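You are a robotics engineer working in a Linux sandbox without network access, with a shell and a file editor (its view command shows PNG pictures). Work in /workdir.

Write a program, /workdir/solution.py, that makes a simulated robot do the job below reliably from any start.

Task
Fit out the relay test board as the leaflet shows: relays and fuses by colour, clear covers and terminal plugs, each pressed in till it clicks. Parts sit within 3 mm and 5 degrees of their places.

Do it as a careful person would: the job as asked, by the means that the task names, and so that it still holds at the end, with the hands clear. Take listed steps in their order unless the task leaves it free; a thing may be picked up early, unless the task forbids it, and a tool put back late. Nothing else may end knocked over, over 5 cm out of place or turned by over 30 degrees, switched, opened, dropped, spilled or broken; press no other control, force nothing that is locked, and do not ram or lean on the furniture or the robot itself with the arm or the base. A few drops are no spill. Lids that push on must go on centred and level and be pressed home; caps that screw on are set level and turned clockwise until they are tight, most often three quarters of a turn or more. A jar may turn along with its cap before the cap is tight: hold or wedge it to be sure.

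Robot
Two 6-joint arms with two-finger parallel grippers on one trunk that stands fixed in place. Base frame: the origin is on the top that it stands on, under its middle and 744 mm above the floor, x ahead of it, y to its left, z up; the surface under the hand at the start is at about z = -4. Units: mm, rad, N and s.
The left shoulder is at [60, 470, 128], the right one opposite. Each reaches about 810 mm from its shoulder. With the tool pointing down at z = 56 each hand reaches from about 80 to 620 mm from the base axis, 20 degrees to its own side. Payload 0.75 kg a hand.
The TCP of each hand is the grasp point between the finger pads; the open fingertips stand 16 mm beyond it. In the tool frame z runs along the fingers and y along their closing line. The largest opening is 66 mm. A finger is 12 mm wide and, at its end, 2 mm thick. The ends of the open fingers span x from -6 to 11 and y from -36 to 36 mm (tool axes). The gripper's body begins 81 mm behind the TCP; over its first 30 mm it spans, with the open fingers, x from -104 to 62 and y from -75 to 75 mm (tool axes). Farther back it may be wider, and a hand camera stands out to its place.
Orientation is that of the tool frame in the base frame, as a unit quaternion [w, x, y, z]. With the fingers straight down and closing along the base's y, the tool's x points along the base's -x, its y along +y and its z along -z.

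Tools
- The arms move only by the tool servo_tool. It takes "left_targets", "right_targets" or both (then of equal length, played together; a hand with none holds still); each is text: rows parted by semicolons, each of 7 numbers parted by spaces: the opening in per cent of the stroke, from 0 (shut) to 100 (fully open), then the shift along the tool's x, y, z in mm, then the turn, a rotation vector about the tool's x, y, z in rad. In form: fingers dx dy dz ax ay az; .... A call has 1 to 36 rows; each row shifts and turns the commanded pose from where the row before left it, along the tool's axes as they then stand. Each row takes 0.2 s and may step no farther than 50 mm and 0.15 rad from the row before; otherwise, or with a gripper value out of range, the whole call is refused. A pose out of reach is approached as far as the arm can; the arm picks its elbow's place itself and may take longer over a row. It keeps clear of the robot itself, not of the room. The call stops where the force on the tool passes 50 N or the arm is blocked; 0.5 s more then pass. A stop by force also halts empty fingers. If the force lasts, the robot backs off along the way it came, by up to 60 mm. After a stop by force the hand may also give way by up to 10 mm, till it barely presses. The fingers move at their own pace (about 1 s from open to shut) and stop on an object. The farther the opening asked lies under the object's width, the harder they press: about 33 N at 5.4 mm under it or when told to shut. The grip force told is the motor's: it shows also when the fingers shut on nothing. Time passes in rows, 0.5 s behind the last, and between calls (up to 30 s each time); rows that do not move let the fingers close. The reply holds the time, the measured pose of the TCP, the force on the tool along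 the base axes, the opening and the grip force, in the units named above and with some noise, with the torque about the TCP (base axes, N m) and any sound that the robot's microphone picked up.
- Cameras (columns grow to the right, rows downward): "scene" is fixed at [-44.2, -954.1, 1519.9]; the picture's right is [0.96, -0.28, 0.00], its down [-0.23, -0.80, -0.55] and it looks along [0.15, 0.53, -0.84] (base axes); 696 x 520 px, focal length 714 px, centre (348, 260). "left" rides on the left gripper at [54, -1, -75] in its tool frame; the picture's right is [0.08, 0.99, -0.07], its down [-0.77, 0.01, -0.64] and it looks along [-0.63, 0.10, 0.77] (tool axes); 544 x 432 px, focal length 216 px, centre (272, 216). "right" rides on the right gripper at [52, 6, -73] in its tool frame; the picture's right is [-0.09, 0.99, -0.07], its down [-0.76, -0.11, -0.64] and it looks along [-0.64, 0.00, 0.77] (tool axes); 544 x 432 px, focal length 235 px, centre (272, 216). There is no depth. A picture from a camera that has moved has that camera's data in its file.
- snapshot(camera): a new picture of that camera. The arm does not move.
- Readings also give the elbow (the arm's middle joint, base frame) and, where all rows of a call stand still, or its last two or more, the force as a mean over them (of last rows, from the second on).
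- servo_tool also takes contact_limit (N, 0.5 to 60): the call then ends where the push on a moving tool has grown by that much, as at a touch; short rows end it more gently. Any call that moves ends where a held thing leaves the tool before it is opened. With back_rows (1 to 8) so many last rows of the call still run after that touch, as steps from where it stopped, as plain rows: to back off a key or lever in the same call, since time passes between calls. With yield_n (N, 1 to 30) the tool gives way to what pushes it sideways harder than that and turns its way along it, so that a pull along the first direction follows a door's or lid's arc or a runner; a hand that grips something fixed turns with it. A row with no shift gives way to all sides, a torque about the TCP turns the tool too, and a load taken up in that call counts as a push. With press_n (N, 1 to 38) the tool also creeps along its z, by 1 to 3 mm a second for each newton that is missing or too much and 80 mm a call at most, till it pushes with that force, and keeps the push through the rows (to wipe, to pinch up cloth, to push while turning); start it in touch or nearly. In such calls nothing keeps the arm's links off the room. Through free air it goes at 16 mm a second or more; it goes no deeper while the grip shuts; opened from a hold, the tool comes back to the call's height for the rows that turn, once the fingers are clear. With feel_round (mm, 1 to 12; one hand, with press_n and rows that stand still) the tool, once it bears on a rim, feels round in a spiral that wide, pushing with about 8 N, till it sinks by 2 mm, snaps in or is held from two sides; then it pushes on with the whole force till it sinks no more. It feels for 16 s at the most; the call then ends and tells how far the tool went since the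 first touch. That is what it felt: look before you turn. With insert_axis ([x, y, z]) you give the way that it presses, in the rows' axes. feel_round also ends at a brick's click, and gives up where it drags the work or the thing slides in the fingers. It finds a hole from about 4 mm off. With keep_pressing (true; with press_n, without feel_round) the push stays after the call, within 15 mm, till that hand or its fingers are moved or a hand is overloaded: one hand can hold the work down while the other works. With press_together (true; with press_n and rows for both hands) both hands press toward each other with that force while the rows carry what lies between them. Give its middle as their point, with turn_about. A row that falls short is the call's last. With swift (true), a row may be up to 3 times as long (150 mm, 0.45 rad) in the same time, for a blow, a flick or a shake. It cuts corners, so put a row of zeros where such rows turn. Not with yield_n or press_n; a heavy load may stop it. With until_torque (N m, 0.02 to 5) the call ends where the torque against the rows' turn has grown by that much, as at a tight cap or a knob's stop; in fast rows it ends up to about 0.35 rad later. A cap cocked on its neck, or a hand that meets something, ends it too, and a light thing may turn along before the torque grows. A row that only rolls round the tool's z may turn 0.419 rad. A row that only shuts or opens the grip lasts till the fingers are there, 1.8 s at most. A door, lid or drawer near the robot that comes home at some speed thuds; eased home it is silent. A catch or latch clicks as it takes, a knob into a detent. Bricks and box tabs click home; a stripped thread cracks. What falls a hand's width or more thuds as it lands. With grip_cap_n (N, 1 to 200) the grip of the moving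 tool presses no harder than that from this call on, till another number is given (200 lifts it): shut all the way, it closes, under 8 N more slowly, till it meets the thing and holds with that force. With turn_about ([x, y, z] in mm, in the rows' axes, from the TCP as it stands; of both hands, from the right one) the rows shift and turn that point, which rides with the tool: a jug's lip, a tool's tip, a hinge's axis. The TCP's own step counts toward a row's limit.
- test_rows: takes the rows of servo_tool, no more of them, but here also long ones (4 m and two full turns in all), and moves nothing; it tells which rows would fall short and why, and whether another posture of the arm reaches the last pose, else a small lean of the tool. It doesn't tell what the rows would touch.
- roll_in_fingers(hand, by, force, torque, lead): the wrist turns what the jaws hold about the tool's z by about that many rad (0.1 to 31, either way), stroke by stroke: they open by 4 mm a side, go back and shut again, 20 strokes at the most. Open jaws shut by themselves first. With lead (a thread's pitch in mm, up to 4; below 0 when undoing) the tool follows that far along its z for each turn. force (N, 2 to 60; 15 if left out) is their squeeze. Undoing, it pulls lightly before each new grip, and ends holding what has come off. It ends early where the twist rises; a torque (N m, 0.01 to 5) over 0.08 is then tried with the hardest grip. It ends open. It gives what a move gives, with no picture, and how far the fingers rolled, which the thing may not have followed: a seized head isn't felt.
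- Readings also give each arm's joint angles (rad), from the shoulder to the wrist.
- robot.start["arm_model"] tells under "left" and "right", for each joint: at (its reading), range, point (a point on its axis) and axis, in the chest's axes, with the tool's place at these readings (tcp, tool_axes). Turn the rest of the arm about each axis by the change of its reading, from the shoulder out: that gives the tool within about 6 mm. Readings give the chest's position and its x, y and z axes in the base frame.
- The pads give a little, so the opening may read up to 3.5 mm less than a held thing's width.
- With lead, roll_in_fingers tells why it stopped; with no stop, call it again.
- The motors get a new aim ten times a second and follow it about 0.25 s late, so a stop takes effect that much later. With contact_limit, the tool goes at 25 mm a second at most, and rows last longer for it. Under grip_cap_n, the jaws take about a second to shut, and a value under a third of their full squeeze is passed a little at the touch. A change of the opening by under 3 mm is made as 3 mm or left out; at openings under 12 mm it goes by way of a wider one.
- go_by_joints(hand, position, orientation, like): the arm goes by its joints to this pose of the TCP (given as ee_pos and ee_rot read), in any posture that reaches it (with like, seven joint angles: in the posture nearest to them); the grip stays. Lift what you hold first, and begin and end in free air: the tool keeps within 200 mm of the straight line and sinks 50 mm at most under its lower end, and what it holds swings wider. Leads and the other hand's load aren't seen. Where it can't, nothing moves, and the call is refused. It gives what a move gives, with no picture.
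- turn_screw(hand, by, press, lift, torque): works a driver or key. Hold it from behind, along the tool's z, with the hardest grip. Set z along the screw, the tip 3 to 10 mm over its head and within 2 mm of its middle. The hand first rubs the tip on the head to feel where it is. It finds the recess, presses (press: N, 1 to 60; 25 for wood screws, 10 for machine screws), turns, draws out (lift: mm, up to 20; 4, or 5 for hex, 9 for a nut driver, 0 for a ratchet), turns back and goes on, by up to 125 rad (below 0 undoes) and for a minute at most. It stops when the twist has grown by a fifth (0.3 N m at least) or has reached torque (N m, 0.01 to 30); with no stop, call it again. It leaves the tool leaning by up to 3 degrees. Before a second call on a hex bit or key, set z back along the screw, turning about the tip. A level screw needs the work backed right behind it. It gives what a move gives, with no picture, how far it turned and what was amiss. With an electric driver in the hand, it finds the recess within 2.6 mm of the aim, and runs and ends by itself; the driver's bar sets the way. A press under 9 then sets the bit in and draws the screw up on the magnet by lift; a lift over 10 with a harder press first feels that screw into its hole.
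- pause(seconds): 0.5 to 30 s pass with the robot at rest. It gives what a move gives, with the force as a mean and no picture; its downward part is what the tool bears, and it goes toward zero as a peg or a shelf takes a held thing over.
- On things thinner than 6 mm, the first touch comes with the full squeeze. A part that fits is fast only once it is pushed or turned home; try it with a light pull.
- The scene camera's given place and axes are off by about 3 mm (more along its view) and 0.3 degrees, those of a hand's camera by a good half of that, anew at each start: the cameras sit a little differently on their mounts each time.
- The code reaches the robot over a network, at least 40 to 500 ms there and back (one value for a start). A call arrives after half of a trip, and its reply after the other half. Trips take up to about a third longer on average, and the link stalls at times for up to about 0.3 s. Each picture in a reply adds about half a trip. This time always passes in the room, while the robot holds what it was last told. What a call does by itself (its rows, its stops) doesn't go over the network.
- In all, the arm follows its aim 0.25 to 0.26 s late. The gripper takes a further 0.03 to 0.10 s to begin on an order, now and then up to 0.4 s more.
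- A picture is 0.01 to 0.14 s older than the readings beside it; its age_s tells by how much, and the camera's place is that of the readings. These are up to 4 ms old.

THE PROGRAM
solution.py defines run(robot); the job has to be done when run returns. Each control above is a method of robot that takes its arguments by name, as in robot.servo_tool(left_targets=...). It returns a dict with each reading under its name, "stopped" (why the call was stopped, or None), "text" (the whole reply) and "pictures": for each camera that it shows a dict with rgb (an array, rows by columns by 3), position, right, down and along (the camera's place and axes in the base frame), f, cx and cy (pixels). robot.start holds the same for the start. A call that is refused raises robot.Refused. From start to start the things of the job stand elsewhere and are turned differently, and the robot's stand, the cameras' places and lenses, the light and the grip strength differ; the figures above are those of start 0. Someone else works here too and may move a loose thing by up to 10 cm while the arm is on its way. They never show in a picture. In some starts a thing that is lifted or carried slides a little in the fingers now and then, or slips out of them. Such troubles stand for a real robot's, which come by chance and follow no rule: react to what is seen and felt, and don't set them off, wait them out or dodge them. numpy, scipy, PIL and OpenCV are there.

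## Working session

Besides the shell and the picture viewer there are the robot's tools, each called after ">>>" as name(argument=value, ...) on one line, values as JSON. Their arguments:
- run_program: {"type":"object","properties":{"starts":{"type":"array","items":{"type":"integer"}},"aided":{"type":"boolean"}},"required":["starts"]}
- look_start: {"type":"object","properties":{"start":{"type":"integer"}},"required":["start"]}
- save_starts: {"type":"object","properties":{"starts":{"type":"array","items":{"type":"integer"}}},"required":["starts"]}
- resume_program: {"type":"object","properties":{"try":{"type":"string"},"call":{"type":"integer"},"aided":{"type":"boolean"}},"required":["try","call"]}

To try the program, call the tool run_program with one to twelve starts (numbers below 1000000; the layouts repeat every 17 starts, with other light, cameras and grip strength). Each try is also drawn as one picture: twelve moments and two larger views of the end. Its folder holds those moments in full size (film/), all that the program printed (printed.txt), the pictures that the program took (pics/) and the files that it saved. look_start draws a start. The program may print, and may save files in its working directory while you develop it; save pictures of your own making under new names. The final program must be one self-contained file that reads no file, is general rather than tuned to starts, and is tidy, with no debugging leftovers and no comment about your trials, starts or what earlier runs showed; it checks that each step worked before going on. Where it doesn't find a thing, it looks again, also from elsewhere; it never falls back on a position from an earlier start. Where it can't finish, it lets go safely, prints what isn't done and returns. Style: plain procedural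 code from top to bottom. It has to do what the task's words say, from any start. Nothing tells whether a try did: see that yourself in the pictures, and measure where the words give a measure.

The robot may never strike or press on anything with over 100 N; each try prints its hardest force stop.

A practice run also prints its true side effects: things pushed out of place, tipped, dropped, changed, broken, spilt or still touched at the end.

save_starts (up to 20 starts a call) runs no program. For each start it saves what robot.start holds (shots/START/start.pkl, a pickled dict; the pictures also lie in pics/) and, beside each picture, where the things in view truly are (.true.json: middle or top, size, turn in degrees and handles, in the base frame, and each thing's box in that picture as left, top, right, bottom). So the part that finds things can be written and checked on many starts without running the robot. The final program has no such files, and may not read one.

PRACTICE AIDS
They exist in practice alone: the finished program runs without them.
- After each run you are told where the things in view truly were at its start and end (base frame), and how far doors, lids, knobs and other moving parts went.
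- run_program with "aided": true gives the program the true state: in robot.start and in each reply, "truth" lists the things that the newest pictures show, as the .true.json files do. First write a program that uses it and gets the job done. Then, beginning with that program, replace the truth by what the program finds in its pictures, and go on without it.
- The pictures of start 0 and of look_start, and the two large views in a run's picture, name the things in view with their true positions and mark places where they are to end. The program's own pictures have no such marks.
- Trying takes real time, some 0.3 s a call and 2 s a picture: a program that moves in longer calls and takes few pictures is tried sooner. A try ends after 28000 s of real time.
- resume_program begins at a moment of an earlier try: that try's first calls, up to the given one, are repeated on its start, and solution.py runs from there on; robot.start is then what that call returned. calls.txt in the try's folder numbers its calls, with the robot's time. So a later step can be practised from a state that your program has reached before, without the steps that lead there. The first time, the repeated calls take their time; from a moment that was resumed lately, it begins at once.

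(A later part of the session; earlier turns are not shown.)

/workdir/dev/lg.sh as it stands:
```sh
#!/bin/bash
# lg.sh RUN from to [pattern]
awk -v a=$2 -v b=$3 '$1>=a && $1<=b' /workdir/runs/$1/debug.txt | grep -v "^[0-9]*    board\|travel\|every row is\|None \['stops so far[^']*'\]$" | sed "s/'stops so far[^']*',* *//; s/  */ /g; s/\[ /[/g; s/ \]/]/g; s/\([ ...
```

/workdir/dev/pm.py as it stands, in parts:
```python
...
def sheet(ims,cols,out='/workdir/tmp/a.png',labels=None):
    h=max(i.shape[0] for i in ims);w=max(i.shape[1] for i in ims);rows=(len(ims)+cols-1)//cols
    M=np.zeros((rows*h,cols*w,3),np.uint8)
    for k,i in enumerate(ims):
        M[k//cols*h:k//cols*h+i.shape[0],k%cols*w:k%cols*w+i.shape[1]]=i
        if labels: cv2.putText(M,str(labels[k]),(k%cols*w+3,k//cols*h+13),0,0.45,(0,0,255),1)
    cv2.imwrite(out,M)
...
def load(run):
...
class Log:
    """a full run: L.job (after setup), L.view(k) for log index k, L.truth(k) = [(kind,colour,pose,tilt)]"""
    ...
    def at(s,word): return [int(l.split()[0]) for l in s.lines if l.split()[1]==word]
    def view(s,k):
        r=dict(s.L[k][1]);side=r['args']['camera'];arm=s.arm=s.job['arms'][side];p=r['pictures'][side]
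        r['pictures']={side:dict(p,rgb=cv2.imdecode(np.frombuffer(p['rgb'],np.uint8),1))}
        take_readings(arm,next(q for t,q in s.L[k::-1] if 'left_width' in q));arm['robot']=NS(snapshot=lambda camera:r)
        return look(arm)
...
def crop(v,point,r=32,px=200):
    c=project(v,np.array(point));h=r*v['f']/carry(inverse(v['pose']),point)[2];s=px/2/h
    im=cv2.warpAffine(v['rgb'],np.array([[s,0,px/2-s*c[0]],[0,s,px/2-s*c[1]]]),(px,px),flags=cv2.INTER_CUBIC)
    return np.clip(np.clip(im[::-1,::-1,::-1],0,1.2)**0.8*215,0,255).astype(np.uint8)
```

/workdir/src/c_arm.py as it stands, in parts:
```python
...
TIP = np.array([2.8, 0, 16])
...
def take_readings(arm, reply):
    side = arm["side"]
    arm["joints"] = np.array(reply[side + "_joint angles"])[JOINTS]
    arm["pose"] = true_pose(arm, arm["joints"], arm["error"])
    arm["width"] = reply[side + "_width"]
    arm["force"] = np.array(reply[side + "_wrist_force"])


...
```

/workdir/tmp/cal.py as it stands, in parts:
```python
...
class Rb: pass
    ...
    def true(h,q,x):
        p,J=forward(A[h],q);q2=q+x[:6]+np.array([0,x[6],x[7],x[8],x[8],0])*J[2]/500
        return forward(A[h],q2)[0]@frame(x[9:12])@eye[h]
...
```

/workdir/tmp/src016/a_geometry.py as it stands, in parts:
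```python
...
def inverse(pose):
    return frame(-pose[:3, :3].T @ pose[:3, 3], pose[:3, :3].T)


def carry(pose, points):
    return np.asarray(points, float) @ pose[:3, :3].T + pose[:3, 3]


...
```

```bash
cd /workdir && cat dev/pm.py | head -80; cat dev/held.py; cat tmp/mk.py tmp/ch.py
```

```text
# parametric models + tools for measuring dims (dev only)
import pickle,sys,time,os,json
exec(''.join(open('/workdir/src/'+f).read() for f in sorted(os.listdir('/workdir/src'))))
np.set_printoptions(suppress=True,linewidth=200,precision=2,legacy='1.25')
exec(open('/workdir/dev/models.py').read())
def overlay(view,fits,scale=3,crop=None,rot=True,pad=12):
    im=np.clip(view['rgb'][...,::-1],0,1.2)**0.8*215
    im=cv2.resize(np.clip(im,0,255).astype(np.uint8),None,fx=scale,fy=scale,interpolation=cv2.INTER_CUBIC)
    allp=[]
    for r in fits:
        if 'edges' not in r: continue
        e=r['edges'];P=(project(view,carry(r['pose'],e['points']))+0.5)*scale-0.5;allp.append(P)
        for q,n,h in zip(P,e['outward'],e['hit']):
            t=n[::-1]*(1,-1)*scale*0.7
            cv2.line(im,tuple(np.round((q-t)*8).astype(int)),tuple(np.round((q+t)*8).astype(int)),(0,255,255) if h>0.3 else (255,0,255),1,cv2.LINE_AA,3)
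    if crop is not None and allp:
        P=np.vstack(allp);c=(P.min(0)+P.max(0))/2
        im=cv2.getRectSubPix(im,(int(crop[0]*scale),int(crop[1]*scale)),(float(int(c[0])),float(int(c[1]))))
    return im[::-1,::-1].copy() if rot else im
def sheet(ims,cols,out='/workdir/tmp/a.png',labels=None):
    h=max(i.shape[0] for i in ims);w=max(i.shape[1] for i in ims);rows=(len(ims)+cols-1)//cols
    M=np.zeros((rows*h,cols*w,3),np.uint8)
    for k,i in enumerate(ims):
        M[k//cols*h:k//cols*h+i.shape[0],k%cols*w:k%cols*w+i.shape[1]]=i
        if labels: cv2.putText(M,str(labels[k]),(k%cols*w+3,k//cols*h+13),0,0.45,(0,0,255),1)
    cv2.imwrite(out,M)
def refine_dims(builder,par,free,items,damp=1.0):
    """items: (view,fitresult,size,sigma). one GN step on dims with poses marginalised"""
    base=mesh(builder(par));dC=[]
    for k in free:
        q=dict(par);q[k]+=0.01;dC.append((mesh(builder(q))['corners']-base['corners'])/0.01)
    dC=np.array(dC);H=np.eye(len(free))*damp;g=np.zeros(len(free));rs=[]
    for view,r,size,sigma in items:
        e=r['edges'];pose=r['pose'];axes=view['pose'][:3,:3]
        arms=e['points']@pose[:3,:3].T;seen=(arms+pose[:3,3]-view['pose'][:3,3])@axes
        miss=e['aim']-np.sum((pixels(view,seen)-e['at'])*e['outward'],1)
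        slope=np.c_[e['outward'],-np.sum(e['outward']*seen[:,:2],1)/seen[:,2]];slope=(slope*view['f']/seen[:,2:])@axes.T
        Jp=np.c_[slope,np.cross(arms,slope)]
        dP=dC[:,e['edge']]*(1-e['part'])+dC[:,base['following'][e['edge']]]*e['part']
        Jd=np.einsum('knc,nc->nk',dP*size,slope@pose[:3,:3])
        w=e['weight']*e['hit']/(e['hit']+0.1)
        A=Jp.T@(Jp*w[:,None])+np.diag(sigma**-2.);B=Jp.T@(Jd*w[:,None]);S=np.linalg.solve(A,B)
        H+=Jd.T@(Jd*w[:,None])-B.T@S;g+=Jd.T@(w*miss)-S.T@(Jp.T@(w*miss));rs.append(np.sqrt(np.sum(w*miss**2)/w.sum()))
    d=np.linalg.solve(H,g);par=dict(par)
    for k,v in zip(free,d): par[k]+=1.3*v
    print('rms %.3f'%np.mean(rs),'q %.3f'%np.mean([i[1]['quality'] for i in items]),'maxstep %.2f'%np.abs(d).max(),free[np.abs(d).argmax()])
    return par
def load(run):
    L=pickle.load(open('/workdir/runs/%s/log.pkl'%run,'rb'));st=L[0][1]
    W={c:tints_of(p) for c,p in st['pictures'].items()};V=[];last=st
    for t,r in L:
        if t=='snap':
            for c,p in r['pictures'].items():
                v=view_of(p,W[c]);v['cam']=c;v['read']=last;v['truth']=r.get('truth');V.append(v)
        else: last=r
    return st,V
def pr(par): print({k:round(float(v),2) for k,v in par.items()})
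sys.path.insert(0,'/workdir/dev');import kin
def truth_parts(things):
    out=[]
    for t in things:
        k=t['name'].split()[-1]
        if k in KIND: out.append((k,t['name'].split()[0],frame([*t['centre'][:2],t['centre'][2]-t['size'][2]/2],about('z',t['yaw']+90))))
    return out

def debug(*a): print(*[np.round(x,2) if isinstance(x,(float,np.ndarray)) else x for x in a])
def shot(n):
    st=pickle.load(open('/workdir/shots/%d/start.pkl'%n,'rb'));T={}
    for c in ('scene','left','right'):
        for t in json.load(open('/workdir/shots/%d/pics/000_%s.true.json'%(n,c)))['things']: T[tuple(t['centre'])]=t
    return NS(start=st),list(T.values())
def replay(run):
    """calibrates from the first ten hand pictures of an experiment; gives job, {log index: view}"""
    L=pickle.load(open('/workdir/runs/%s/log.pkl'%run,'rb'));rb=NS(start=L[0][1]);V={}
    job={'arms':{s:arm_of(rb,s) for s in('left','right')},'size':1.0};n=0
    for a in job['arms'].values(): mount_camera(a);a['sightings']=[]
    g=globals();d=g['debug'];g['debug']=lambda *a:0
    for k,(t,r) in enumerate(L[1:],1):
        if t!='snap':
            if 'left_width' in r:
# episodes(run): one per grip: inspect/near/held/gauge picture indices + truth; used to test see_held offline
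def episodes(L):
    ev=[(int(l.split()[0]),l.split()[1],l) for l in L.lines];out=[];cur={}
    for k,w,l in ev:
        if w=='===': cur={'seat':' '.join(l.split()[3:6]),'insp':None,'near':[],'gauge':[],'held':None}
        if w=='inspect': cur['insp']=k;cur['astray']=l.split()[2]=='True'
        if w=='plan': cur['grasp']=eval(re.search(r"\('(left|right)', (\(.*?\))",l)[2])
        if w=='near': cur['near'].append(k)
        if w=='grip': cur['grip']=k
        if w=='held': cur['held']=k;out.append(cur)
        if w=='gauge': cur['gauge'].append(k)
    return out
def true_seats(L):
    """true centre of each seat's part and the true heading, from the last truths"""
    T=[]
    for k in L.snaps[-3:][::-1]+L.snaps[-12:-3][::-1]:
        for t in L.L[k][1]['truth']:
            if t['name'].split()[-1] in KINDS and t['tilt']<4 and not any(u['name']==t['name'] and np.linalg.norm(np.subtract(u['centre'],t['centre']))<30 for u in T): T.append(t)
    j=L.job;A=[];B=[]
    for s in j['seats']:
        p=carry(j['board']@s['place'],(0,0,HALF[s['kind']]*j['size']))
        c=[t for t in T if t['name'].split()[-1]==s['kind'] and np.linalg.norm(t['centre']-p)<18]
        if c: A.append(p);B.append(c[0]['centre'])
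    A,B=np.array(A),np.array(B);m=A.mean(0)
    f=lambda x,P:(P-m)@rotation((0,0,x[3])).T*(1+x[4])+m+x[:3]
    x=least_squares(lambda x:(f(x,A)-B).ravel(),np.zeros(5),loss='soft_l1').x
    return (lambda P:(np.array(P)-m-x[:3])@rotation((0,0,x[3]))/(1+x[4])+m),x,np.abs(f(x,A)-B).max()
HALF={'relay':19.9,'cover':19.65,'fuse':16.2,'plug':12.6}
# cache: per episode, cropped views + truth in the world frame
exec(open('/workdir/dev/pm.py').read());exec(open('/workdir/dev/held.py').read())
debug=lambda *a:0
for run in sys.argv[1:]:
    L=Log(run);back,x,res=true_seats(L);j=L.job;out=[]
    for e in episodes(L):
        if not e['gauge'] or e['insp'] is None: continue
        s=next(s for s in j['seats'] if s['name']==e['seat']);S=j['board']@s['place'];h=np.array([0,0,HALF[s['kind']]*j['size']])
        def pic(k,board=False):
            v=L.view(k);tool=L.arm['pose'];tip=carry(tool,TIP)
            T=[t for t in L.L[k][1]['truth'] if t['name'].split()[-1]==s['kind']]
            t=min(T,key=lambda t:np.linalg.norm(back(t['centre'])-tip));d={'k':k,'tool':tool,'tilt':t['tilt'],'yaw':t['yaw']+90-np.degrees(x[3]),'centre':back(t['centre'])}
            if board:
                for q in j['seats']: q['done']=any(np.linalg.norm(back(u['centre'])-carry(j['board']@q['place'],(0,0,HALF[q['kind']]*j['size'])))<3 and u is not t and u['name'].split()[-1]==q['kind'] for u in L.L[k][1]['truth'])
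                d['board']=see_board(j,v,dict(s,pose=tool@inverse(hold_of(s,e['grasp'])[0])));d['centre']=carry(d['board']@inverse(j['board']),d['centre']);d['done']=[q['done'] for q in j['seats']]
            w=window(v,tip if board or k==e['held'] else d['centre'],55);w['maps']=w['maps'].astype(np.float16);d['view']=w
            return d
        L.view(e['near'][-1]);take_readings(L.arm,L.L[e['grip']][1]);gt=L.arm['pose'];gw=L.arm['width']
        out.append(dict(e,kind=s['kind'],colour=s['colour'],place=s['place'],griptool=gt,gripwidth=gw,near=[pic(k) for k in e['near']],held=pic(e['held']),gauge=[pic(k,True) for k in e['gauge'][:5]]))
        for d in out[-1]['gauge']+[out[-1]['held']]: del d['view']['maps']
    pickle.dump(({k:j[k] for k in('size','seats','plate','board')},out),open('/workdir/tmp/ep_%s.pkl'%run,'wb'))
exec(open('/workdir/dev/pm.py').read());exec(open('/workdir/dev/held.py').read())
import glob
variants=eval(sys.argv[1]);slip=int(sys.argv[2]);R={i:[] for i in range(len(variants))};P0=dict(PAR)
for f in sorted(glob.glob('tmp/ep_016*')):
    j,E=pickle.load(open(f,'rb'))
    for n,e in enumerate(E):
        kind=e['kind'];t0=e['near'][0]['tilt']
        if t0>5 and t0!=88 or (e['grasp']==(0,0) and n%2): continue
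        shape=mesh(KINDS[kind]['faces'](e['colour']),j['size']);part=dict(kind=kind,shape=shape,astray=t0>5,colour=e['colour']);hold=hold_of(part,e['grasp'])[0]
        h=np.array([0,0,HALF[kind]*j['size']]);P=e['griptool']@inverse(hold);rng=np.random.default_rng(n)
        A=(about('z',heading(P))@about('y',KINDS[kind]['lean']))[:3,:3] if t0<6 else P[:3,:3]
        part['pose']=insp=nudged(frame(carry(P,h)-A@h,A),rng.normal(size=6)*(1.5,1.5,1.5,.012,.012,.03))
        for d in e['near']: d['view']['maps']=d['view']['maps'].astype(np.float32);part['pose']=see_near(d['view'],part,insp)['pose']
        note_grip({'pose':e['griptool']},part,hold)
        S=frame(TIP+rng.uniform(-1,1,3)*(4,0,7))@about('y',rng.uniform(-15,15))@frame(-TIP)
        for i,v in enumerate(variants):
            PAR.update(P0);PAR.update(v);p=dict(part);see_held(e['held']['view'],{'pose':e['held']['tool']},p)
            if slip: p['held']=S@p['held'];p['gripped']=S@p['gripped']
            for m,d in enumerate(e['gauge'][:2 if slip else 5]):
                g0=p['gripped'];see_held(d['view'],{'pose':d['tool']},p,[(j['plate'],d['board'])]*PAR['fix']);err=carry(p['pose'],h)-d['centre']
                R[i].append((kind,f[10:-4],d['k'],e['grasp'],np.linalg.norm(err[:2]),err[2],tilt(inverse(d['board'])@p['pose'])-d['tilt'],p['gripped'] is not g0,m))
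    del E
for i,v in enumerate(variants):
    print(v)
    for kind in KINDS:
        D=np.array([r[4:8] for r in R[i] if r[0]==kind]);print('  ',kind,len(D),'rms',np.sqrt((D[:,:3]**2).mean(0)),'max',np.abs(D[:,:3]).max(0),'slid',D[:,3].sum())
    print('   bad',' '.join('%s%s:%d%s %.1f/%.1f/%.0f%s'%(r[0][0],r[1][6:],r[2],str(r[3]).replace(' ',''),*r[4:7],'S'*r[7]) for r in R[i] if r[4]>2 or abs(r[5])>3 or abs(r[6])>4)[:900])
```

```bash
cd /workdir && sed -n '/^class Log/,$p' dev/pm.py; cat > tmp/q.py <<'E'
exec(open('/workdir/dev/pm.py').read())
ims=[];lab=[]
for run,ks in (('018_start32',(313,316,318,422,465,474)),('018_start19',(345,354,363))):
    L=Log(run)
    for k in ks:
        v=L.view(k);ims.append(crop(v,carry(L.arm['pose'],TIP+(0,0,8)),(130,110),3));lab.append(run[9:]+':%d'%k)
sheet(ims,3,labels=lab)
E
python tmp/q.py
```

```text
class Log:
    """a full run: L.job (after setup), L.view(k) for log index k, L.truth(k) = [(kind,colour,pose,tilt)]"""
    def __init__(s,run):
        s.L=pickle.load(open('/workdir/runs/%s/log.pkl'%run,'rb'));s.job=pickle.load(open('/workdir/runs/%s/job.pkl'%run,'rb'))
        s.snaps=[k for k,(t,r) in enumerate(s.L) if t=='snap'];j=s.job
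        j['shapes']={(k,c):mesh(f['faces'](c),j['size']) for k,f in KINDS.items() for c in f['colours']}
        for seat in j['seats']: seat['shape']=j['shapes'][seat['kind'],seat['colour']]
        s.lines=[l.rstrip() for l in open('/workdir/runs/%s/debug.txt'%run)]
    def at(s,word): return [int(l.split()[0]) for l in s.lines if l.split()[1]==word]
    def view(s,k):
        r=dict(s.L[k][1]);side=r['args']['camera'];arm=s.arm=s.job['arms'][side];p=r['pictures'][side]
        r['pictures']={side:dict(p,rgb=cv2.imdecode(np.frombuffer(p['rgb'],np.uint8),1))}
        take_readings(arm,next(q for t,q in s.L[k::-1] if 'left_width' in q));arm['robot']=NS(snapshot=lambda camera:r)
        return look(arm)
    def truth(s,k):
        return [(t['name'].split()[-1],t['name'].split()[0],frame([*t['centre'][:2],t['centre'][2]-t['size'][2]/2],about('z',t['yaw']+90)),t['tilt']) for t in s.L[k][1].get('truth',[]) if t['name'].split()[-1] in KINDS]
def crop(v,point,r=32,px=200):
    c=project(v,np.array(point));h=r*v['f']/carry(inverse(v['pose']),point)[2];s=px/2/h
    im=cv2.warpAffine(v['rgb'],np.array([[s,0,px/2-s*c[0]],[0,s,px/2-s*c[1]]]),(px,px),flags=cv2.INTER_CUBIC)
    return np.clip(np.clip(im[::-1,::-1,::-1],0,1.2)**0.8*215,0,255).astype(np.uint8)Traceback (most recent call last):
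  File "/workdir/tmp/q.py", line 6, in <module>
    v=L.view(k);ims.append(crop(v,carry(L.arm['pose'],TIP+(0,0,8)),(130,110),3));lab.append(run[9:]+':%d'%k)
                           ~~~~^^^^^^^^^^^^^^^^^^^^^^^^^^^^^^^^^^^^^^^^^^^^^^^^
  File "<string>", line 145, in crop
TypeError: can't multiply sequence by non-int of type 'float'
```

```bash
cd /workdir && sed -i 's/(130,110),3)/34,330)/' tmp/q.py && python tmp/q.py
```

```text
(no output)
```

View /workdir/tmp/a.png

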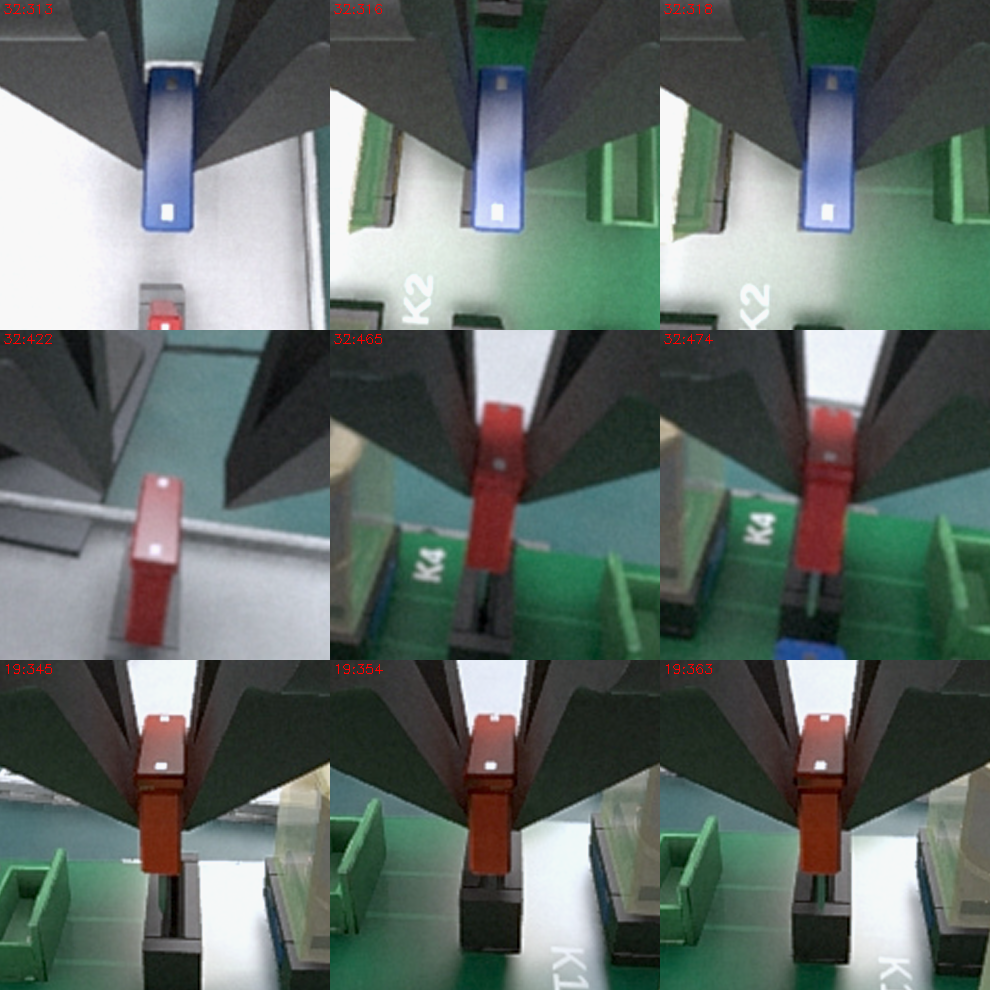

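```bash
cd /workdir && cat > dev/sl.py <<'E'
# sl.py RUN.. : true position of the held part in the (read) tool frame at each picture; prints jumps
exec(open('/workdir/dev/pm.py').read())
for run in sys.argv[1:]:
    L=Log(run);prev=None;out=[];last=L.L[0][1];sl=L.at('SLID');press=L.at('press')
    for k,(t,r) in enumerate(L.L):
        if 'left_width' in r:
            last=r
            if prev and not(r[prev[0]+'_grip_force']>5): prev=None
        if t!='snap': continue
        s=r['args']['camera']
        if not(last[s+'_grip_force']>5 and last[s+'_width']>3): continue
        a=L.job['arms'][s];take_readings(a,last);tip=carry(a['pose'],TIP)
        T=[u for u in r['truth'] if 'tray' not in u['name'] and (not prev or u['name']==prev[3])]
        if not T: continue
        u=min(T,key=lambda u:np.linalg.norm(u['centre']-tip));p=carry(inverse(a['pose']),u['centre'])
        if prev and (np.linalg.norm(p-prev[1])>3.5 or k in sl):
            out.append('%d>%d %s %s%s%s'%(prev[2],k,u['name'][-5:],(p-prev[1]).round().astype(int),' SLID'*(k in sl),' pressed'*any(prev[2]<q<k for q in press)))
        prev=(s,p,k,u['name'])
    print(run,'; '.join(out))
E
python dev/sl.py $(cd runs; ls -d 018_*); dev/lg.sh 018_start24 76 100| sed 's/ held \[[^]]*\]//'; dev/lg.sh 018_start24 392 418| sed 's/ held \[[^]]*\]//'
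```

```text
018_start17 64>67 relay [-1  2  4]; 99>102 relay [-3  2  3]; 125>128 relay [1 2 4]; 150>153 relay [-3  6  2]; 174>178 cover [ 2 -4  6]; 204>208 cover [ 7 -5  2]; 233>237 cover [ 4 -5  1]; 265>269 cover [ 5 -4  2]; 343>346  fuse [-3  5  0]; 370>373  fuse [-4  5  0]; 423>426  plug [ 3 -1  2]
018_start18 64>67 relay [-1 -6  0]; 92>95 relay [-12  -5   3]; 118>121 relay [-4  6  1]; 123>129 relay [ 0  1 -5] SLID pressed; 157>164 relay [ 0  1 -4] SLID pressed; 187>191 cover [7 6 0]; 213>217 cover [2 7 0]; 240>243 cover [ 1 -5  1]; 266>269 cover [2 4 0]; 319>323  fuse [3 6 6]; 352>355  fuse [-1 -1  3]; 487>490  plug [0 0 4]
018_start19 64>67 relay [-12  -1   3]; 89>92 relay [-13  -2   1]; 115>118 relay [-6 10  0]; 141>144 relay [-9 12  2]; 167>171 cover [16 -3  5]; 226>230 cover [14 -7  1]; 255>259 cover [14 -7  6] SLID; 286>289  fuse [15 -5  6]; 341>345  fuse [ -3 -18   2]; 441>444  fuse [ 2 -9  9]
018_start20 64>67 relay [-4  0  0]; 131>134 relay [-5  2  1]; 167>170 relay [ 2 -7  1]; 172>177 relay [ 0  1 -5] SLID pressed; 244>247 cover [ 0  6 -1]; 301>304 cover [1 5 0]; 331>334 cover [2 6 0]; 360>363  fuse [-6  8  0]; 386>389  fuse [-2  3  0]; 413>417  fuse [-4  8  6]; 417>419  fuse [ 0  0 -2] SLID
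018_start21 127>130 relay [4 7 0]; 178>181 relay [-4  2  1]; 234>238 cover [ 2 -6  1]; 269>273 cover [ 0 -8  1]; 296>299 cover [ 4 -4  0]
018_start23 64>67 relay [-2  0  3]; 166>170 cover [ 0 -3  2]; 193>196 cover [2 0 3]; 273>276  fuse [-4 -3  0]; 328>331  fuse [-3 -3 -1]; 352>355  fuse [-4 -2  0]
018_start24 65>68 relay [-7 -4 -2]; 94>97 relay [-1 -9 -1]; 118>121 relay [-2 -7 -2]; 143>146 relay [-5 -3  1]; 182>185 cover [-6  4 -3]; 211>214 cover [ 0 -4 -2]; 237>241 cover [-2  6 -1]; 291>294  fuse [3 6 1]; 400>403  plug [ 6 -5  9] SLID; 437>440  plug [-5 -6  3]
018_start27 67>71 relay [-7 -2  0]; 96>99 relay [ 5 -2  2]; 131>135 relay [-3 -6  1]; 158>161 relay [-3  2  2]; 202>206 cover [ 0 -8  1]; 243>246 cover [-8 -2  2]; 281>284 cover [ 8 -2  1]; 321>324 cover [-9 -3  0]; 350>354 cover [2 7 1]; 360>366 cover [0 1 0] SLID pressed; 427>430 cover [ 2 -3  2]; 455>458 cover [-3  3  3]
018_start3 65>68 relay [-5  0 -3]; 117>120 relay [-5  2 -2]; 143>146 relay [ 1 -7 -2]; 172>175 cover [ 0  5 -1]; 228>232 cover [ 6 -5 -1]; 256>260 cover [ 6 -4  0]; 287>290  fuse [-7  7  0]; 319>322  fuse [-5  1  2]; 375>378  fuse [-7  8  3]; 396>398  fuse [0 0 0] SLID
018_start31 66>69 relay [ 1 -3  2]; 116>119 relay [1 1 6]; 174>177 cover [-4  1  3]; 208>211 cover [-1  2  3]; 238>241 cover [5 4 2]; 422>425  plug [-2  1 -2]
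018_start32 116>119 relay [-1 -8  1]; 140>143 relay [-1  3  2]; 165>169 relay [-2 -7  0]; 224>228 cover [4 7 3]; 313>316  fuse [ 3 -1 -2]; 316>318  fuse [-1  1  0] SLID; 393>395  fuse [-1  0  0] SLID; 462>465  fuse [ 0 -2  1] SLID; 469>474  fuse [ 2 -1 -1] SLID pressed
018_start7 65>69 relay [-2 -6 -2]; 92>95 relay [-3 -3  0]; 129>132 relay [-2 -6 -1]; 166>170 relay [ 4  1 -1]; 209>212 cover [-6  3 -2]; 235>238 cover [ 0 -4 -2]; 261>265 cover [-1  4  2]; 315>318  fuse [3 5 1]; 432>435  plug [ 4 -5  7]
78 check 0.53 [-0.2 0.5 -0.1 -0.2 0.7 0] T:rel 291 41 37 y0 t0
78 === fill blue relay 4 []
82 inspect False ('yellow', 0.4, 0.9, 117.5, 0.7) T:rel 321 -376 18 y117 t0
82 === fill blue relay 4 []
85 inspect False ('blue', 0.5, 0.9, 107.2, 0.6) T:rel 334 -428 18 y106 t0
87 plan 0.0 ('right', (0, 0)) (0.0, 36.9) (0.0, 36.9) seat
90 near 0.52 1.0 [0.1 0.2 -0.5 0 0.2 -0.2] [-0.2 1.2 0.1] T:rel 334 -428 18 y106 t0
91 down [-0.9 0 -0.2] [1.2 0.6 3.9]
92 grip 20.4 23.94
94 SLID 0.11 0.43 [2 0 11 -0.2 5.1 0.9]
94 held 0.43 [1.8 0 10.3 -0.2 4.9 1] T:rel 335 -430 67 y105 t6
97 gauge [-2.8 -0.1 12.4 0.2 0.6 0.1] q 0.41 F 3.4 T:rel 289 -119 49 y0 t0
99 gauge [-0.3 1.5 5.7 0.4 -1.4 0.2] q 0.39 F 11.7 T:rel 291 -118 43 y0 t2
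100 ! None ['heard: snap']
100 press 9 [1.9 2.7 17.2] [1.6 -1.3 -0.4] True 20.4
393 plan 6.71 ('left', (90, 12)) (3.3, 29.2) (3.3, 29.2) seat
396 near 0.6 1.19 [0.3 0.1 2.3 0.1 -0.2 0.1] [0.8 -0.7 -3.6] T:plu 339 322 11 y-178 t3
397 down [-0.4 -0.1 -1.2] [0.7 -0.7 4.8]
398 grip 15.7 16.22
400 held 0.61 [-1.4 0.1 1.4 -1.1 0.2 -0.1] T:plu 338 321 72 y-178 t3
403 SLID 0.31 0.51 [0.4 0.2 6.2 -1.3 4.7 0.5]
403 gauge [-0.7 -3.4 18.3 -4.5 0.1 -0.4] q 0.58 F 3.4 T:plu 209 -121 44 y1 t4
405 gauge [-0.4 0.2 17.5 0.2 -0.4 0.5] q 0.55 F -3.6 T:plu 209 -118 43 y1 t2
407 gauge [-1.1 -0.1 6.2 0 0 -0.1] q 0.54 F 4.2 T:plu 209 -119 32 y1 t2
409 gauge [-0.6 -0.4 6 0 0 -0.3] q 0.53 F 3.3 T:plu 209 -119 32 y0 t2
412 gauge [0.1 -1.3 8.4 -0.7 0.4 0.1] q 0.5 F -2.4 T:plu 210 -119 34 y1 t1
415 gauge [-0.6 -0.6 3.1 -0.6 -0.2 0.1] q 0.51 F -0.9 T:plu 209 -119 29 y1 t2
416 ! None ['heard: snap']
416 press 9 [2.5 -8.4 20.4] [-1 -0.9 1.7] True 15.7
```

```bash
cd /workdir; du -sh runs tmp; df -h /workdir | tail -1; grep -h " near " runs/01[678]_start*/debug.txt | awk '{print $3,$4}' | sort -n | head -14 | tr '\n' ';'; (python tmp/mk.py 018_start{18,19,20,21,23,24} 017_start9 &  python tmp/mk.py 018_start{27,31,32,17,3,7} 017_start11; wait); ls tmp/ep_*; dev/lg.sh 018_start27 196 385 | grep -v "fall short\| near \| down \| grip " | sed 's/ held \[[^]]*\]//' | cut -c1-110
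```

```text
3.1G	runs
883M	tmp
/dev/vda        252G  5.5G   76G   7% /
0.02 0.05;0.03 0.07;0.04 0.38;0.04 0.45;0.08 0.17;0.08 0.43;0.1 0.4;0.15 0.63;0.2 0.56;0.21 0.59;0.27 0.67;0.29 0.7;0.29 0.79;0.3 0.76;tmp/ep_016_start0.pkl
tmp/ep_016_start12.pkl
tmp/ep_016_start13.pkl
tmp/ep_016_start16.pkl
tmp/ep_016_start3.pkl
tmp/ep_016_start5.pkl
tmp/ep_016_start7.pkl
tmp/ep_016_start8.pkl
tmp/ep_017_start11.pkl
tmp/ep_017_start9.pkl
tmp/ep_018_start17.pkl
tmp/ep_018_start18.pkl
tmp/ep_018_start19.pkl
tmp/ep_018_start20.pkl
tmp/ep_018_start21.pkl
tmp/ep_018_start23.pkl
tmp/ep_018_start24.pkl
tmp/ep_018_start27.pkl
tmp/ep_018_start3.pkl
tmp/ep_018_start31.pkl
tmp/ep_018_start32.pkl
tmp/ep_018_start7.pkl
202 held 0.77 [-0.4 0.1 -2.2 -0.1 -1.8 -0.5] T:cov 320 204 80 y59 t0
206 gauge [-2.1 0.6 41.1 2.5 0.2 0] q 0.73 F -1.4 T:cov 353 -141 87 y-173 t3
208 gauge [-0.1 -0.1 26.3 0.4 -0.3 0.2] q 0.74 F -1.3 T:cov 351 -141 72 y-173 t2
210 gauge [0.9 -1 1.6 -1.2 -0.1 -0.3] q 0.7 F 2.1 T:cov 351 -141 46 y-173 t2
211 press 9 [-4.1 7.5 16.2] [0 -0.3 1.5] False 35.2
212 press 16 [0.5 2.2 22.2] [0.7 -0.1 1.4] False 35.0
213 press 23 [3.4 -4 36.5] [0.7 -0.2 0.2] False 35.0
215 gauge [0.5 -0.8 0.4 -1.2 -1 -0.1] q 0.67 F -1.5 T:cov 351 -141 45 y-173 t0
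223 press 9 [-5.7 10.8 13.9] [0 0.4 -0.7] False 0.0
224 press 16 [0.1 3.2 22.1] [0.2 0.5 -0.5] False 0.0
225 press 23 [6.3 -9.9 19] [0.4 0.5 -0.6] False 0.0
226 press 30 [6.5 -11.5 27.9] [0.8 0.9 -0.8] False 0.0
227 press 37 [-16.3 30.6 35.1] [0.5 0.5 -0.2] False 0.0
228 ! stopped in row 5 (left hand): the force on the tool passed its limit at 50 N (the readings are from afte
232 check 0.71 [0.2 0 2.8 1.1 1 0] T:cov 352 -142 45 y-174 t0
232 === fill clear cover 1 ['clear cover 4']
235 plan 0.69 ('right', (0, -12)) (0.3, 43.5) (0.3, 43.5) seat
243 held 0.62 [1.2 -0.5 0.8 0.5 2.5 -0.5] T:cov 352 -140 108 y-173 t0
246 gauge [0.1 0.3 40.5 1.1 0.2 -0.4] q 0.73 F 0.2 T:cov 334 10 86 y6 t1
248 gauge [0.1 0.9 26 0.1 -0.1 -0.1] q 0.73 F 3.7 T:cov 334 11 72 y6 t0
250 gauge [0.1 0.2 3 0.4 -0.1 0] q 0.69 F 4.2 T:cov 335 10 48 y6 t0
251 press 9 [-4.5 -7.8 14.8] [-0.6 0.2 -0.4] False 29.4
252 press 16 [3.1 8.5 11.2] [-0.2 -1 -1.2] False 29.4
253 press 23 [-8.4 -16.8 24.7] [-0.8 0 -0.7] False 29.4
254 press 30 [5.2 12.8 27.5] [-1 -0.5 -1.2] False 29.4
256 gauge [-0.2 -0.2 -0.2 0.4 -0.7 0.1] q 0.69 F 0.9 T:cov 334 10 45 y6 t0
263 press 9 [-7.2 -14.9 12.8] [-0.8 -0.6 -0.9] False 0.0
264 press 16 [4 10.2 13.8] [-0.4 -1.1 -0.9] False 0.0
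265 press 23 [-8.5 -18 25.5] [0 -0.5 0.2] False 0.0
266 press 30 [4.2 10.3 29.9] [0.3 -0.5 0.5] False 0.0
267 press 37 [-3.6 -4.8 45.6] [0.2 -0.8 -0.1] False 0.0
271 check 0.71 [0.9 -0.2 -0.1 0.5 -1 0.1] T:cov 335 10 45 y6 t0
271 === fill clear cover 2 ['clear cover 4', 'clear cover 1']
274 plan 0.7 ('left', (0, 12)) (0.3, 43.5) (0.3, 43.5) seat
281 held 0.62 [-1.6 0 -3.2 -0.2 -1.7 -0.6] T:cov 334 11 106 y6 t0
284 gauge [-0.6 -2.3 38.6 0.6 -0.7 -0.4] q 0.63 F 0.6 T:cov 340 -38 83 y-174 t0
286 gauge [0.3 -0.3 26.7 0.4 -0.9 0.2] q 0.59 F 1.7 T:cov 340 -40 72 y-174 t1
288 gauge [0.3 0.5 3.8 0 0 -0.3] q 0.59 F 6.1 T:cov 339 -41 48 y-174 t2
289 press 9 [2.6 -8 19.3] [1.2 0.2 1.1] False 29.4
290 press 16 [-4.1 9.4 20.3] [1.2 0.6 0.7] False 29.4
291 press 23 [4.5 -9.2 19.5] [1.1 0.6 0.3] False 29.4
292 press 30 [-1.5 4.3 34.8] [0.7 0.4 0.6] False 29.4
294 gauge [-1.9 0 1.3 0.1 2.4 -0.1] q 0.56 F 3.1 T:cov 340 -40 45 y-174 t0
302 press 9 [5.3 -12.7 7.3] [-0.4 0.9 -0.4] False 0.0
303 press 16 [-2.1 5.4 7.6] [-0.5 0.9 0.5] False 0.0
304 press 23 [-6.3 11.1 28] [-0.1 1.1 -0.3] False 0.0
305 press 30 [4 -10.6 30.8] [0.3 0.8 -0.2] False 0.0
306 press 37 [-6.8 16 28.4] [0.2 0.8 0.2] False 0.0
307 ! stopped in row 6 (left hand): the force on the tool passed its limit at 50 N (the readings are from afte
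311 check 0.71 [-1.9 -0.3 4.1 -0.4 3.8 -0.3] T:cov 340 -40 45 y-174 t0
311 === fill clear cover 3 ['clear cover 4', 'clear cover 1', 'clear cover 2']
314 plan 0.0 ('right', (0, 0)) (0.0, 43.5) (0.0, 43.5) seat
321 held 0.54 [0.2 -0.2 -1.3 -0.2 1.6 -0.2] T:cov 340 -41 108 y-174 t0
324 gauge [1.3 -0.7 35 -0.6 0 -0.1] q 0.66 F 4.0 T:cov 347 -91 81 y6 t1
326 gauge [-0.7 1.2 25.9 -0.2 0.6 0] q 0.68 F 2.7 T:cov 345 -89 72 y7 t1
328 gauge [0.2 0.1 2.5 -0.1 0.2 0.2] q 0.69 F 5.6 T:cov 346 -90 48 y7 t0
329 press 9 [-2.9 -4.5 17.7] [-0.1 -0.1 0.5] False 29.4
330 press 16 [0.3 0.4 24.8] [-0.1 -0.1 0.5] False 29.4
331 ! None ['heard: snap']
331 press 23 [-3.9 -5.6 29.4] [-0.9 0.4 -0.5] True 29.4
337 check 0.71 [0.5 0 0.9 0.1 -1.2 -0.3] T:cov 346 -91 45 y6 t0
337 === fill clear cover 4 []
341 inspect False ('clear', 0.8, 1.7, 24.6, 1.0) T:cov 287 320 21 y-156 t0
343 plan 11.12 ('left', (90, -32)) (5.5, 49.0) (5.5, 49.0) seat
350 held 0.57 [1.5 -0.1 -2.9 -0.4 0 0.2] T:cov 287 322 82 y-155 t0
354 gauge [-2.7 -2 37 -0.2 0.1 0.5] q 0.62 F 3.2 T:cov 353 -139 82 y7 t0
356 gauge [-0.6 -0.2 34.8 0 -0.1 0.3] q 0.63 F 4.4 T:cov 351 -141 80 y6 t0
358 gauge [-0.7 1 26.1 1 -0.1 0.2] q 0.63 F 3.7 T:cov 352 -142 72 y6 t0
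360 gauge [0 0.7 2.4 -1.6 -0.1 -0.2] q 0.6 F -1.0 T:cov 351 -141 48 y6 t1
361 press 9 [3 -4.5 17.2] [-0.6 -0.6 -0.7] False 35.0
362 press 16 [10.8 -20.3 9.3] [-0.6 0 -0.6] False 35.0
363 press 23 [-10.6 19.3 23.5] [-0.5 -0.3 0.4] False 35.0
364 press 30 [-0.4 2.1 38] [-0.8 0.1 -1.6] False 35.0
366 SLID 0.34 0.46 [-0.4 -0.1 -0.2 -0.4 -3.7 -0.2]
366 gauge [0.2 0.7 -0.4 3.2 -0.4 0.1] q 0.57 F -2.7 T:cov 351 -141 45 y6 t0
373 press 9 [9.9 -18.4 7.1] [-0.4 0.7 0.5] False 0.0
374 press 16 [-8.6 17.2 20.4] [0.5 0.5 0.4] False 0.0
375 press 23 [7.3 -12.8 19.2] [-0.1 0.6 -0.2] False 0.0
376 press 30 [-7 13.1 35.8] [-0.1 0.5 0.2] False 0.0
377 ! stopped in row 6 (left hand): the force on the tool passed its limit at 50 N (the readings are from afte
381 check 0.74 [-0.4 0.6 0 1.5 0.6 0.4] T:cov 351 -142 45 y6 t0
381 === fill clear cover 1 ['clear cover 4']
384 plan 1.16 ('right', (0, 12)) (0.7, 43.5) (0.3, 43.5) seat
```

```bash
cd /workdir && cat > tmp/q.py <<'E'
import json
for n in range(17):
    T=json.load(open('shots/%d/pics/000_scene.true.json'%n))['things']
    print(n,[[int(v) for v in t['centre'][:2]] for t in T if 'cover' in t['name']])
E
python tmp/q.py; grep "fill.*\['" runs/01[67]_start*/debug.txt | cut -c1-120; grep -h " near 0.1" runs/01[678]_start*/debug.txt; dev/lg.sh 018_start20 64 90 | sed 's/ held \[[^]]*\]//' | cut -c1-110; dev/lg.sh 018_start20 166 235 | sed 's/ held \[[^]]*\]//' | cut -c1-110
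```

```text
0 [[323, 383], [324, 318], [351, 267], [351, 213]]
1 [[348, 389], [320, 332], [300, 283], [318, 218]]
2 [[410, 368], [369, 312], [375, 253], [366, 185]]
3 [[411, 407], [381, 359], [371, 305], [372, 246]]
4 [[275, 346], [281, 285], [279, 226], [278, 171]]
5 [[304, -218], [309, -271], [295, -324], [275, -387]]
6 [[453, 359], [458, 295], [444, 238], [430, 190]]
7 [[218, -419], [220, -351], [237, -307], [224, -248]]
8 [[328, 350], [326, 289], [333, 231], [340, 173]]
9 [[348, 373], [353, 319], [338, 264], [371, 205]]
10 [[287, 320], [288, 265], [319, 204], [311, 152]]
11 [[279, 314], [285, 256], [292, 198], [298, 139]]
12 [[340, 387], [360, 333], [353, 281], [374, 221]]
13 [[194, 346], [211, 290], [214, 233], [229, 180]]
14 [[185, 242], [225, 190], [274, 135]]
15 [[335, -441], [345, -392], [356, -338], [347, -274]]
16 [[224, 359], [232, 301], [245, 249], [275, 193]]
runs/016_start16/debug.txt:113 === fill blue relay 1 ['blue relay 4']
runs/016_start3/debug.txt:341 === fill red fuse 4 ['red fuse 1']
runs/016_start3/debug.txt:381 === fill red fuse 2 ['red fuse 1', 'red fuse 4']
runs/016_start5/debug.txt:237 === fill clear cover 4 ['clear cover 1']
runs/016_start7/debug.txt:429 === fill red fuse 1 ['red fuse 4']
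392 near 0.1 0.4 [ 9.3 -7.7 -1.1 -0.3 -4.6  0.8] [-6.7  6.8  1.2] T:fus 268 -394 4 y148 t88
498 near 0.15 0.63 [-0.2 11.  -1.2  3.2 -0.5 11.1] [ 0.6 -7.8  0.1] T:fus 324 -155 0 y1 t88
64 held 0.48 [-1.2 0.3 -1.6 0.2 -0.1 0.2] T:rel 298 327 77 y-21 t0
67 gauge [0.3 -0.4 10.5 -0.2 0.6 0.3] q 0.45 F 2.4 T:rel 303 -19 45 y-12 t1
69 gauge [-0.2 -0.6 6.2 -0.2 3 0.3] q 0.43 F 0.2 T:rel 304 -19 40 y-12 t3
72 gauge [-0.3 -2 6.6 -0.4 -1.7 -0.1] q 0.42 F -3.0 T:rel 302 -20 40 y-12 t2
75 gauge [0.6 -1.4 6.1 -0.9 2.3 2] q 0.4 F 1.5 T:rel 304 -19 39 y-9 t4
77 gauge [0.2 -0.1 9.5 0.2 1.3 0.9] q 0.41 F -1.0 T:rel 303 -18 43 y-10 t2
79 gauge [0.1 -0.4 7 -0.2 -0.4 0] q 0.43 F 1.1 T:rel 303 -18 40 y-11 t0
82 gauge [0.2 0 5.3 -0.3 -0.1 0.3] q 0.41 F 7.2 T:rel 303 -18 39 y-11 t0
83 press 9 [-4.6 9.5 15.5] [0 -0.9 1.8] False 19.0
84 press 16 [-1.6 1.5 23.8] [0 -0.9 1.8] False 19.0
85 ! stopped in row 4 (left hand): the force on the tool passed its limit at 50 N (the readings are from after
167 held 0.52 [-0.6 0.4 -0.3 0.1 0.2 -1] T:rel 287 384 77 y155 t0
170 gauge [0.5 1 12 0.1 1.4 0.1] q 0.49 F 3.9 T:rel 326 80 47 y-11 t1
172 gauge [1.3 0.7 4.7 0 0.5 0.5] q 0.49 F 9.9 T:rel 326 80 40 y-11 t0
173 press 9 [1.3 -0.1 19] [0.5 -0.4 2.8] False 19.0
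174 press 16 [1.2 0.2 20.3] [1 0.1 -0.5] False 19.0
175 press 23 [3.1 -3.7 29.4] [0.2 -0.4 -0.5] False 19.0
177 SLID 0.22 0.48 [-1.6 0.4 -3.8 0.2 -2.1 -1.6]
177 gauge [1.4 0 4.5 -0.1 1 0.6] q 0.48 F 0.2 T:rel 326 79 40 y-11 t0
179 gauge [1.6 -0.5 9.9 -0.5 0.9 0.7] q 0.46 F -5.2 T:rel 327 79 45 y-11 t0
181 gauge [0.6 0.3 4.8 0.2 -0.4 -0.1] q 0.5 F 8.5 T:rel 325 79 40 y-12 t1
183 press 9 [-2.5 3.5 20.1] [0 -0.1 4.8] False 19.0
184 press 16 [-4.2 5.8 26.8] [0.3 0.1 4.8] False 19.0
185 press 23 [-2.2 4.7 34.4] [0.3 0.1 4.8] False 19.0
187 gauge [1.4 -1.1 4.4 -0.7 0.8 -0.4] q 0.49 F -0.4 T:rel 326 78 40 y-12 t0
194 press 9 [-1 1.8 21.7] [0.9 -0.7 5.4] False 0.0
195 press 16 [-3.5 5.4 26.3] [0.8 -1.3 5.4] False 0.0
196 press 23 [-1 2.5 34] [0.9 -1.2 5.4] False 0.0
197 press 30 [-3.6 4.6 38.6] [0.9 -1.2 5.4] False 0.0
198 press 37 [-2.6 3.3 47.2] [0.8 -1.3 5.4] False 0.0
202 check 0.55 [1.7 -0.9 2.1 2.2 1.6 -1.1] T:rel 327 77 40 y-12 t0
202 === fill yellow relay 2 ['yellow relay 2']
204 plan 0.0 ('left', (0, 0)) (0.0, 35.4) (0.0, 35.4) seat
207 near 0.51 1.04 [4.4 -0.9 4.6 0.8 1 -0.3] [-5.1 2.4 -4.8] T:rel 327 77 40 y-12 t0
209 near 0.52 1.15 [0 0.1 0 -0.2 0.1 0] [0 1.1 -0.3] T:rel 327 77 40 y-12 t0
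210 down [-0.3 -0.4 -0.6] [0.7 -1.3 3.4]
211 grip 19.0 22.48
213 held 0.43 [-1 0.3 -1.6 0.2 0 0.5] T:rel 328 78 103 y-13 t0
216 gauge [-0.7 1 11.8 -0.4 -0.2 -0.2] q 0.45 F 2.9 T:rel 323 81 46 y-12 t1
218 gauge [-0.4 -1.6 5.6 -0.4 -2.8 -0.3] q 0.48 F 7.6 T:rel 322 78 40 y-12 t4
221 gauge [-0.4 -1.3 5 0.1 2.5 -0.1] q 0.45 F 1.7 T:rel 323 78 39 y-12 t1
222 press 9 [0.8 -1.4 19.2] [-0.2 0.4 1.7] False 19.0
223 press 16 [-3.3 5.3 20.4] [-0.1 0.5 -1.2] False 19.0
224 press 23 [2.7 -4.2 15.9] [0.3 0.6 -1.5] False 19.0
225 press 30 [-2.4 5.2 19.8] [0.3 0.6 -1.5] False 19.0
226 ! None ['heard: snap']
226 press 37 [-2.8 5.2 23.7] [0 0.5 -3.9] True 19.0
232 check 0.55 [-0.3 -0.2 -0.8 0.3 1.1 0.5] T:rel 323 79 34 y-11 t0
232 === fill clear cover 4 []
235 inspect False ('clear', 0.8, 1.7, 78.0, 0.9) T:cov 372 246 16 y78 t0
```

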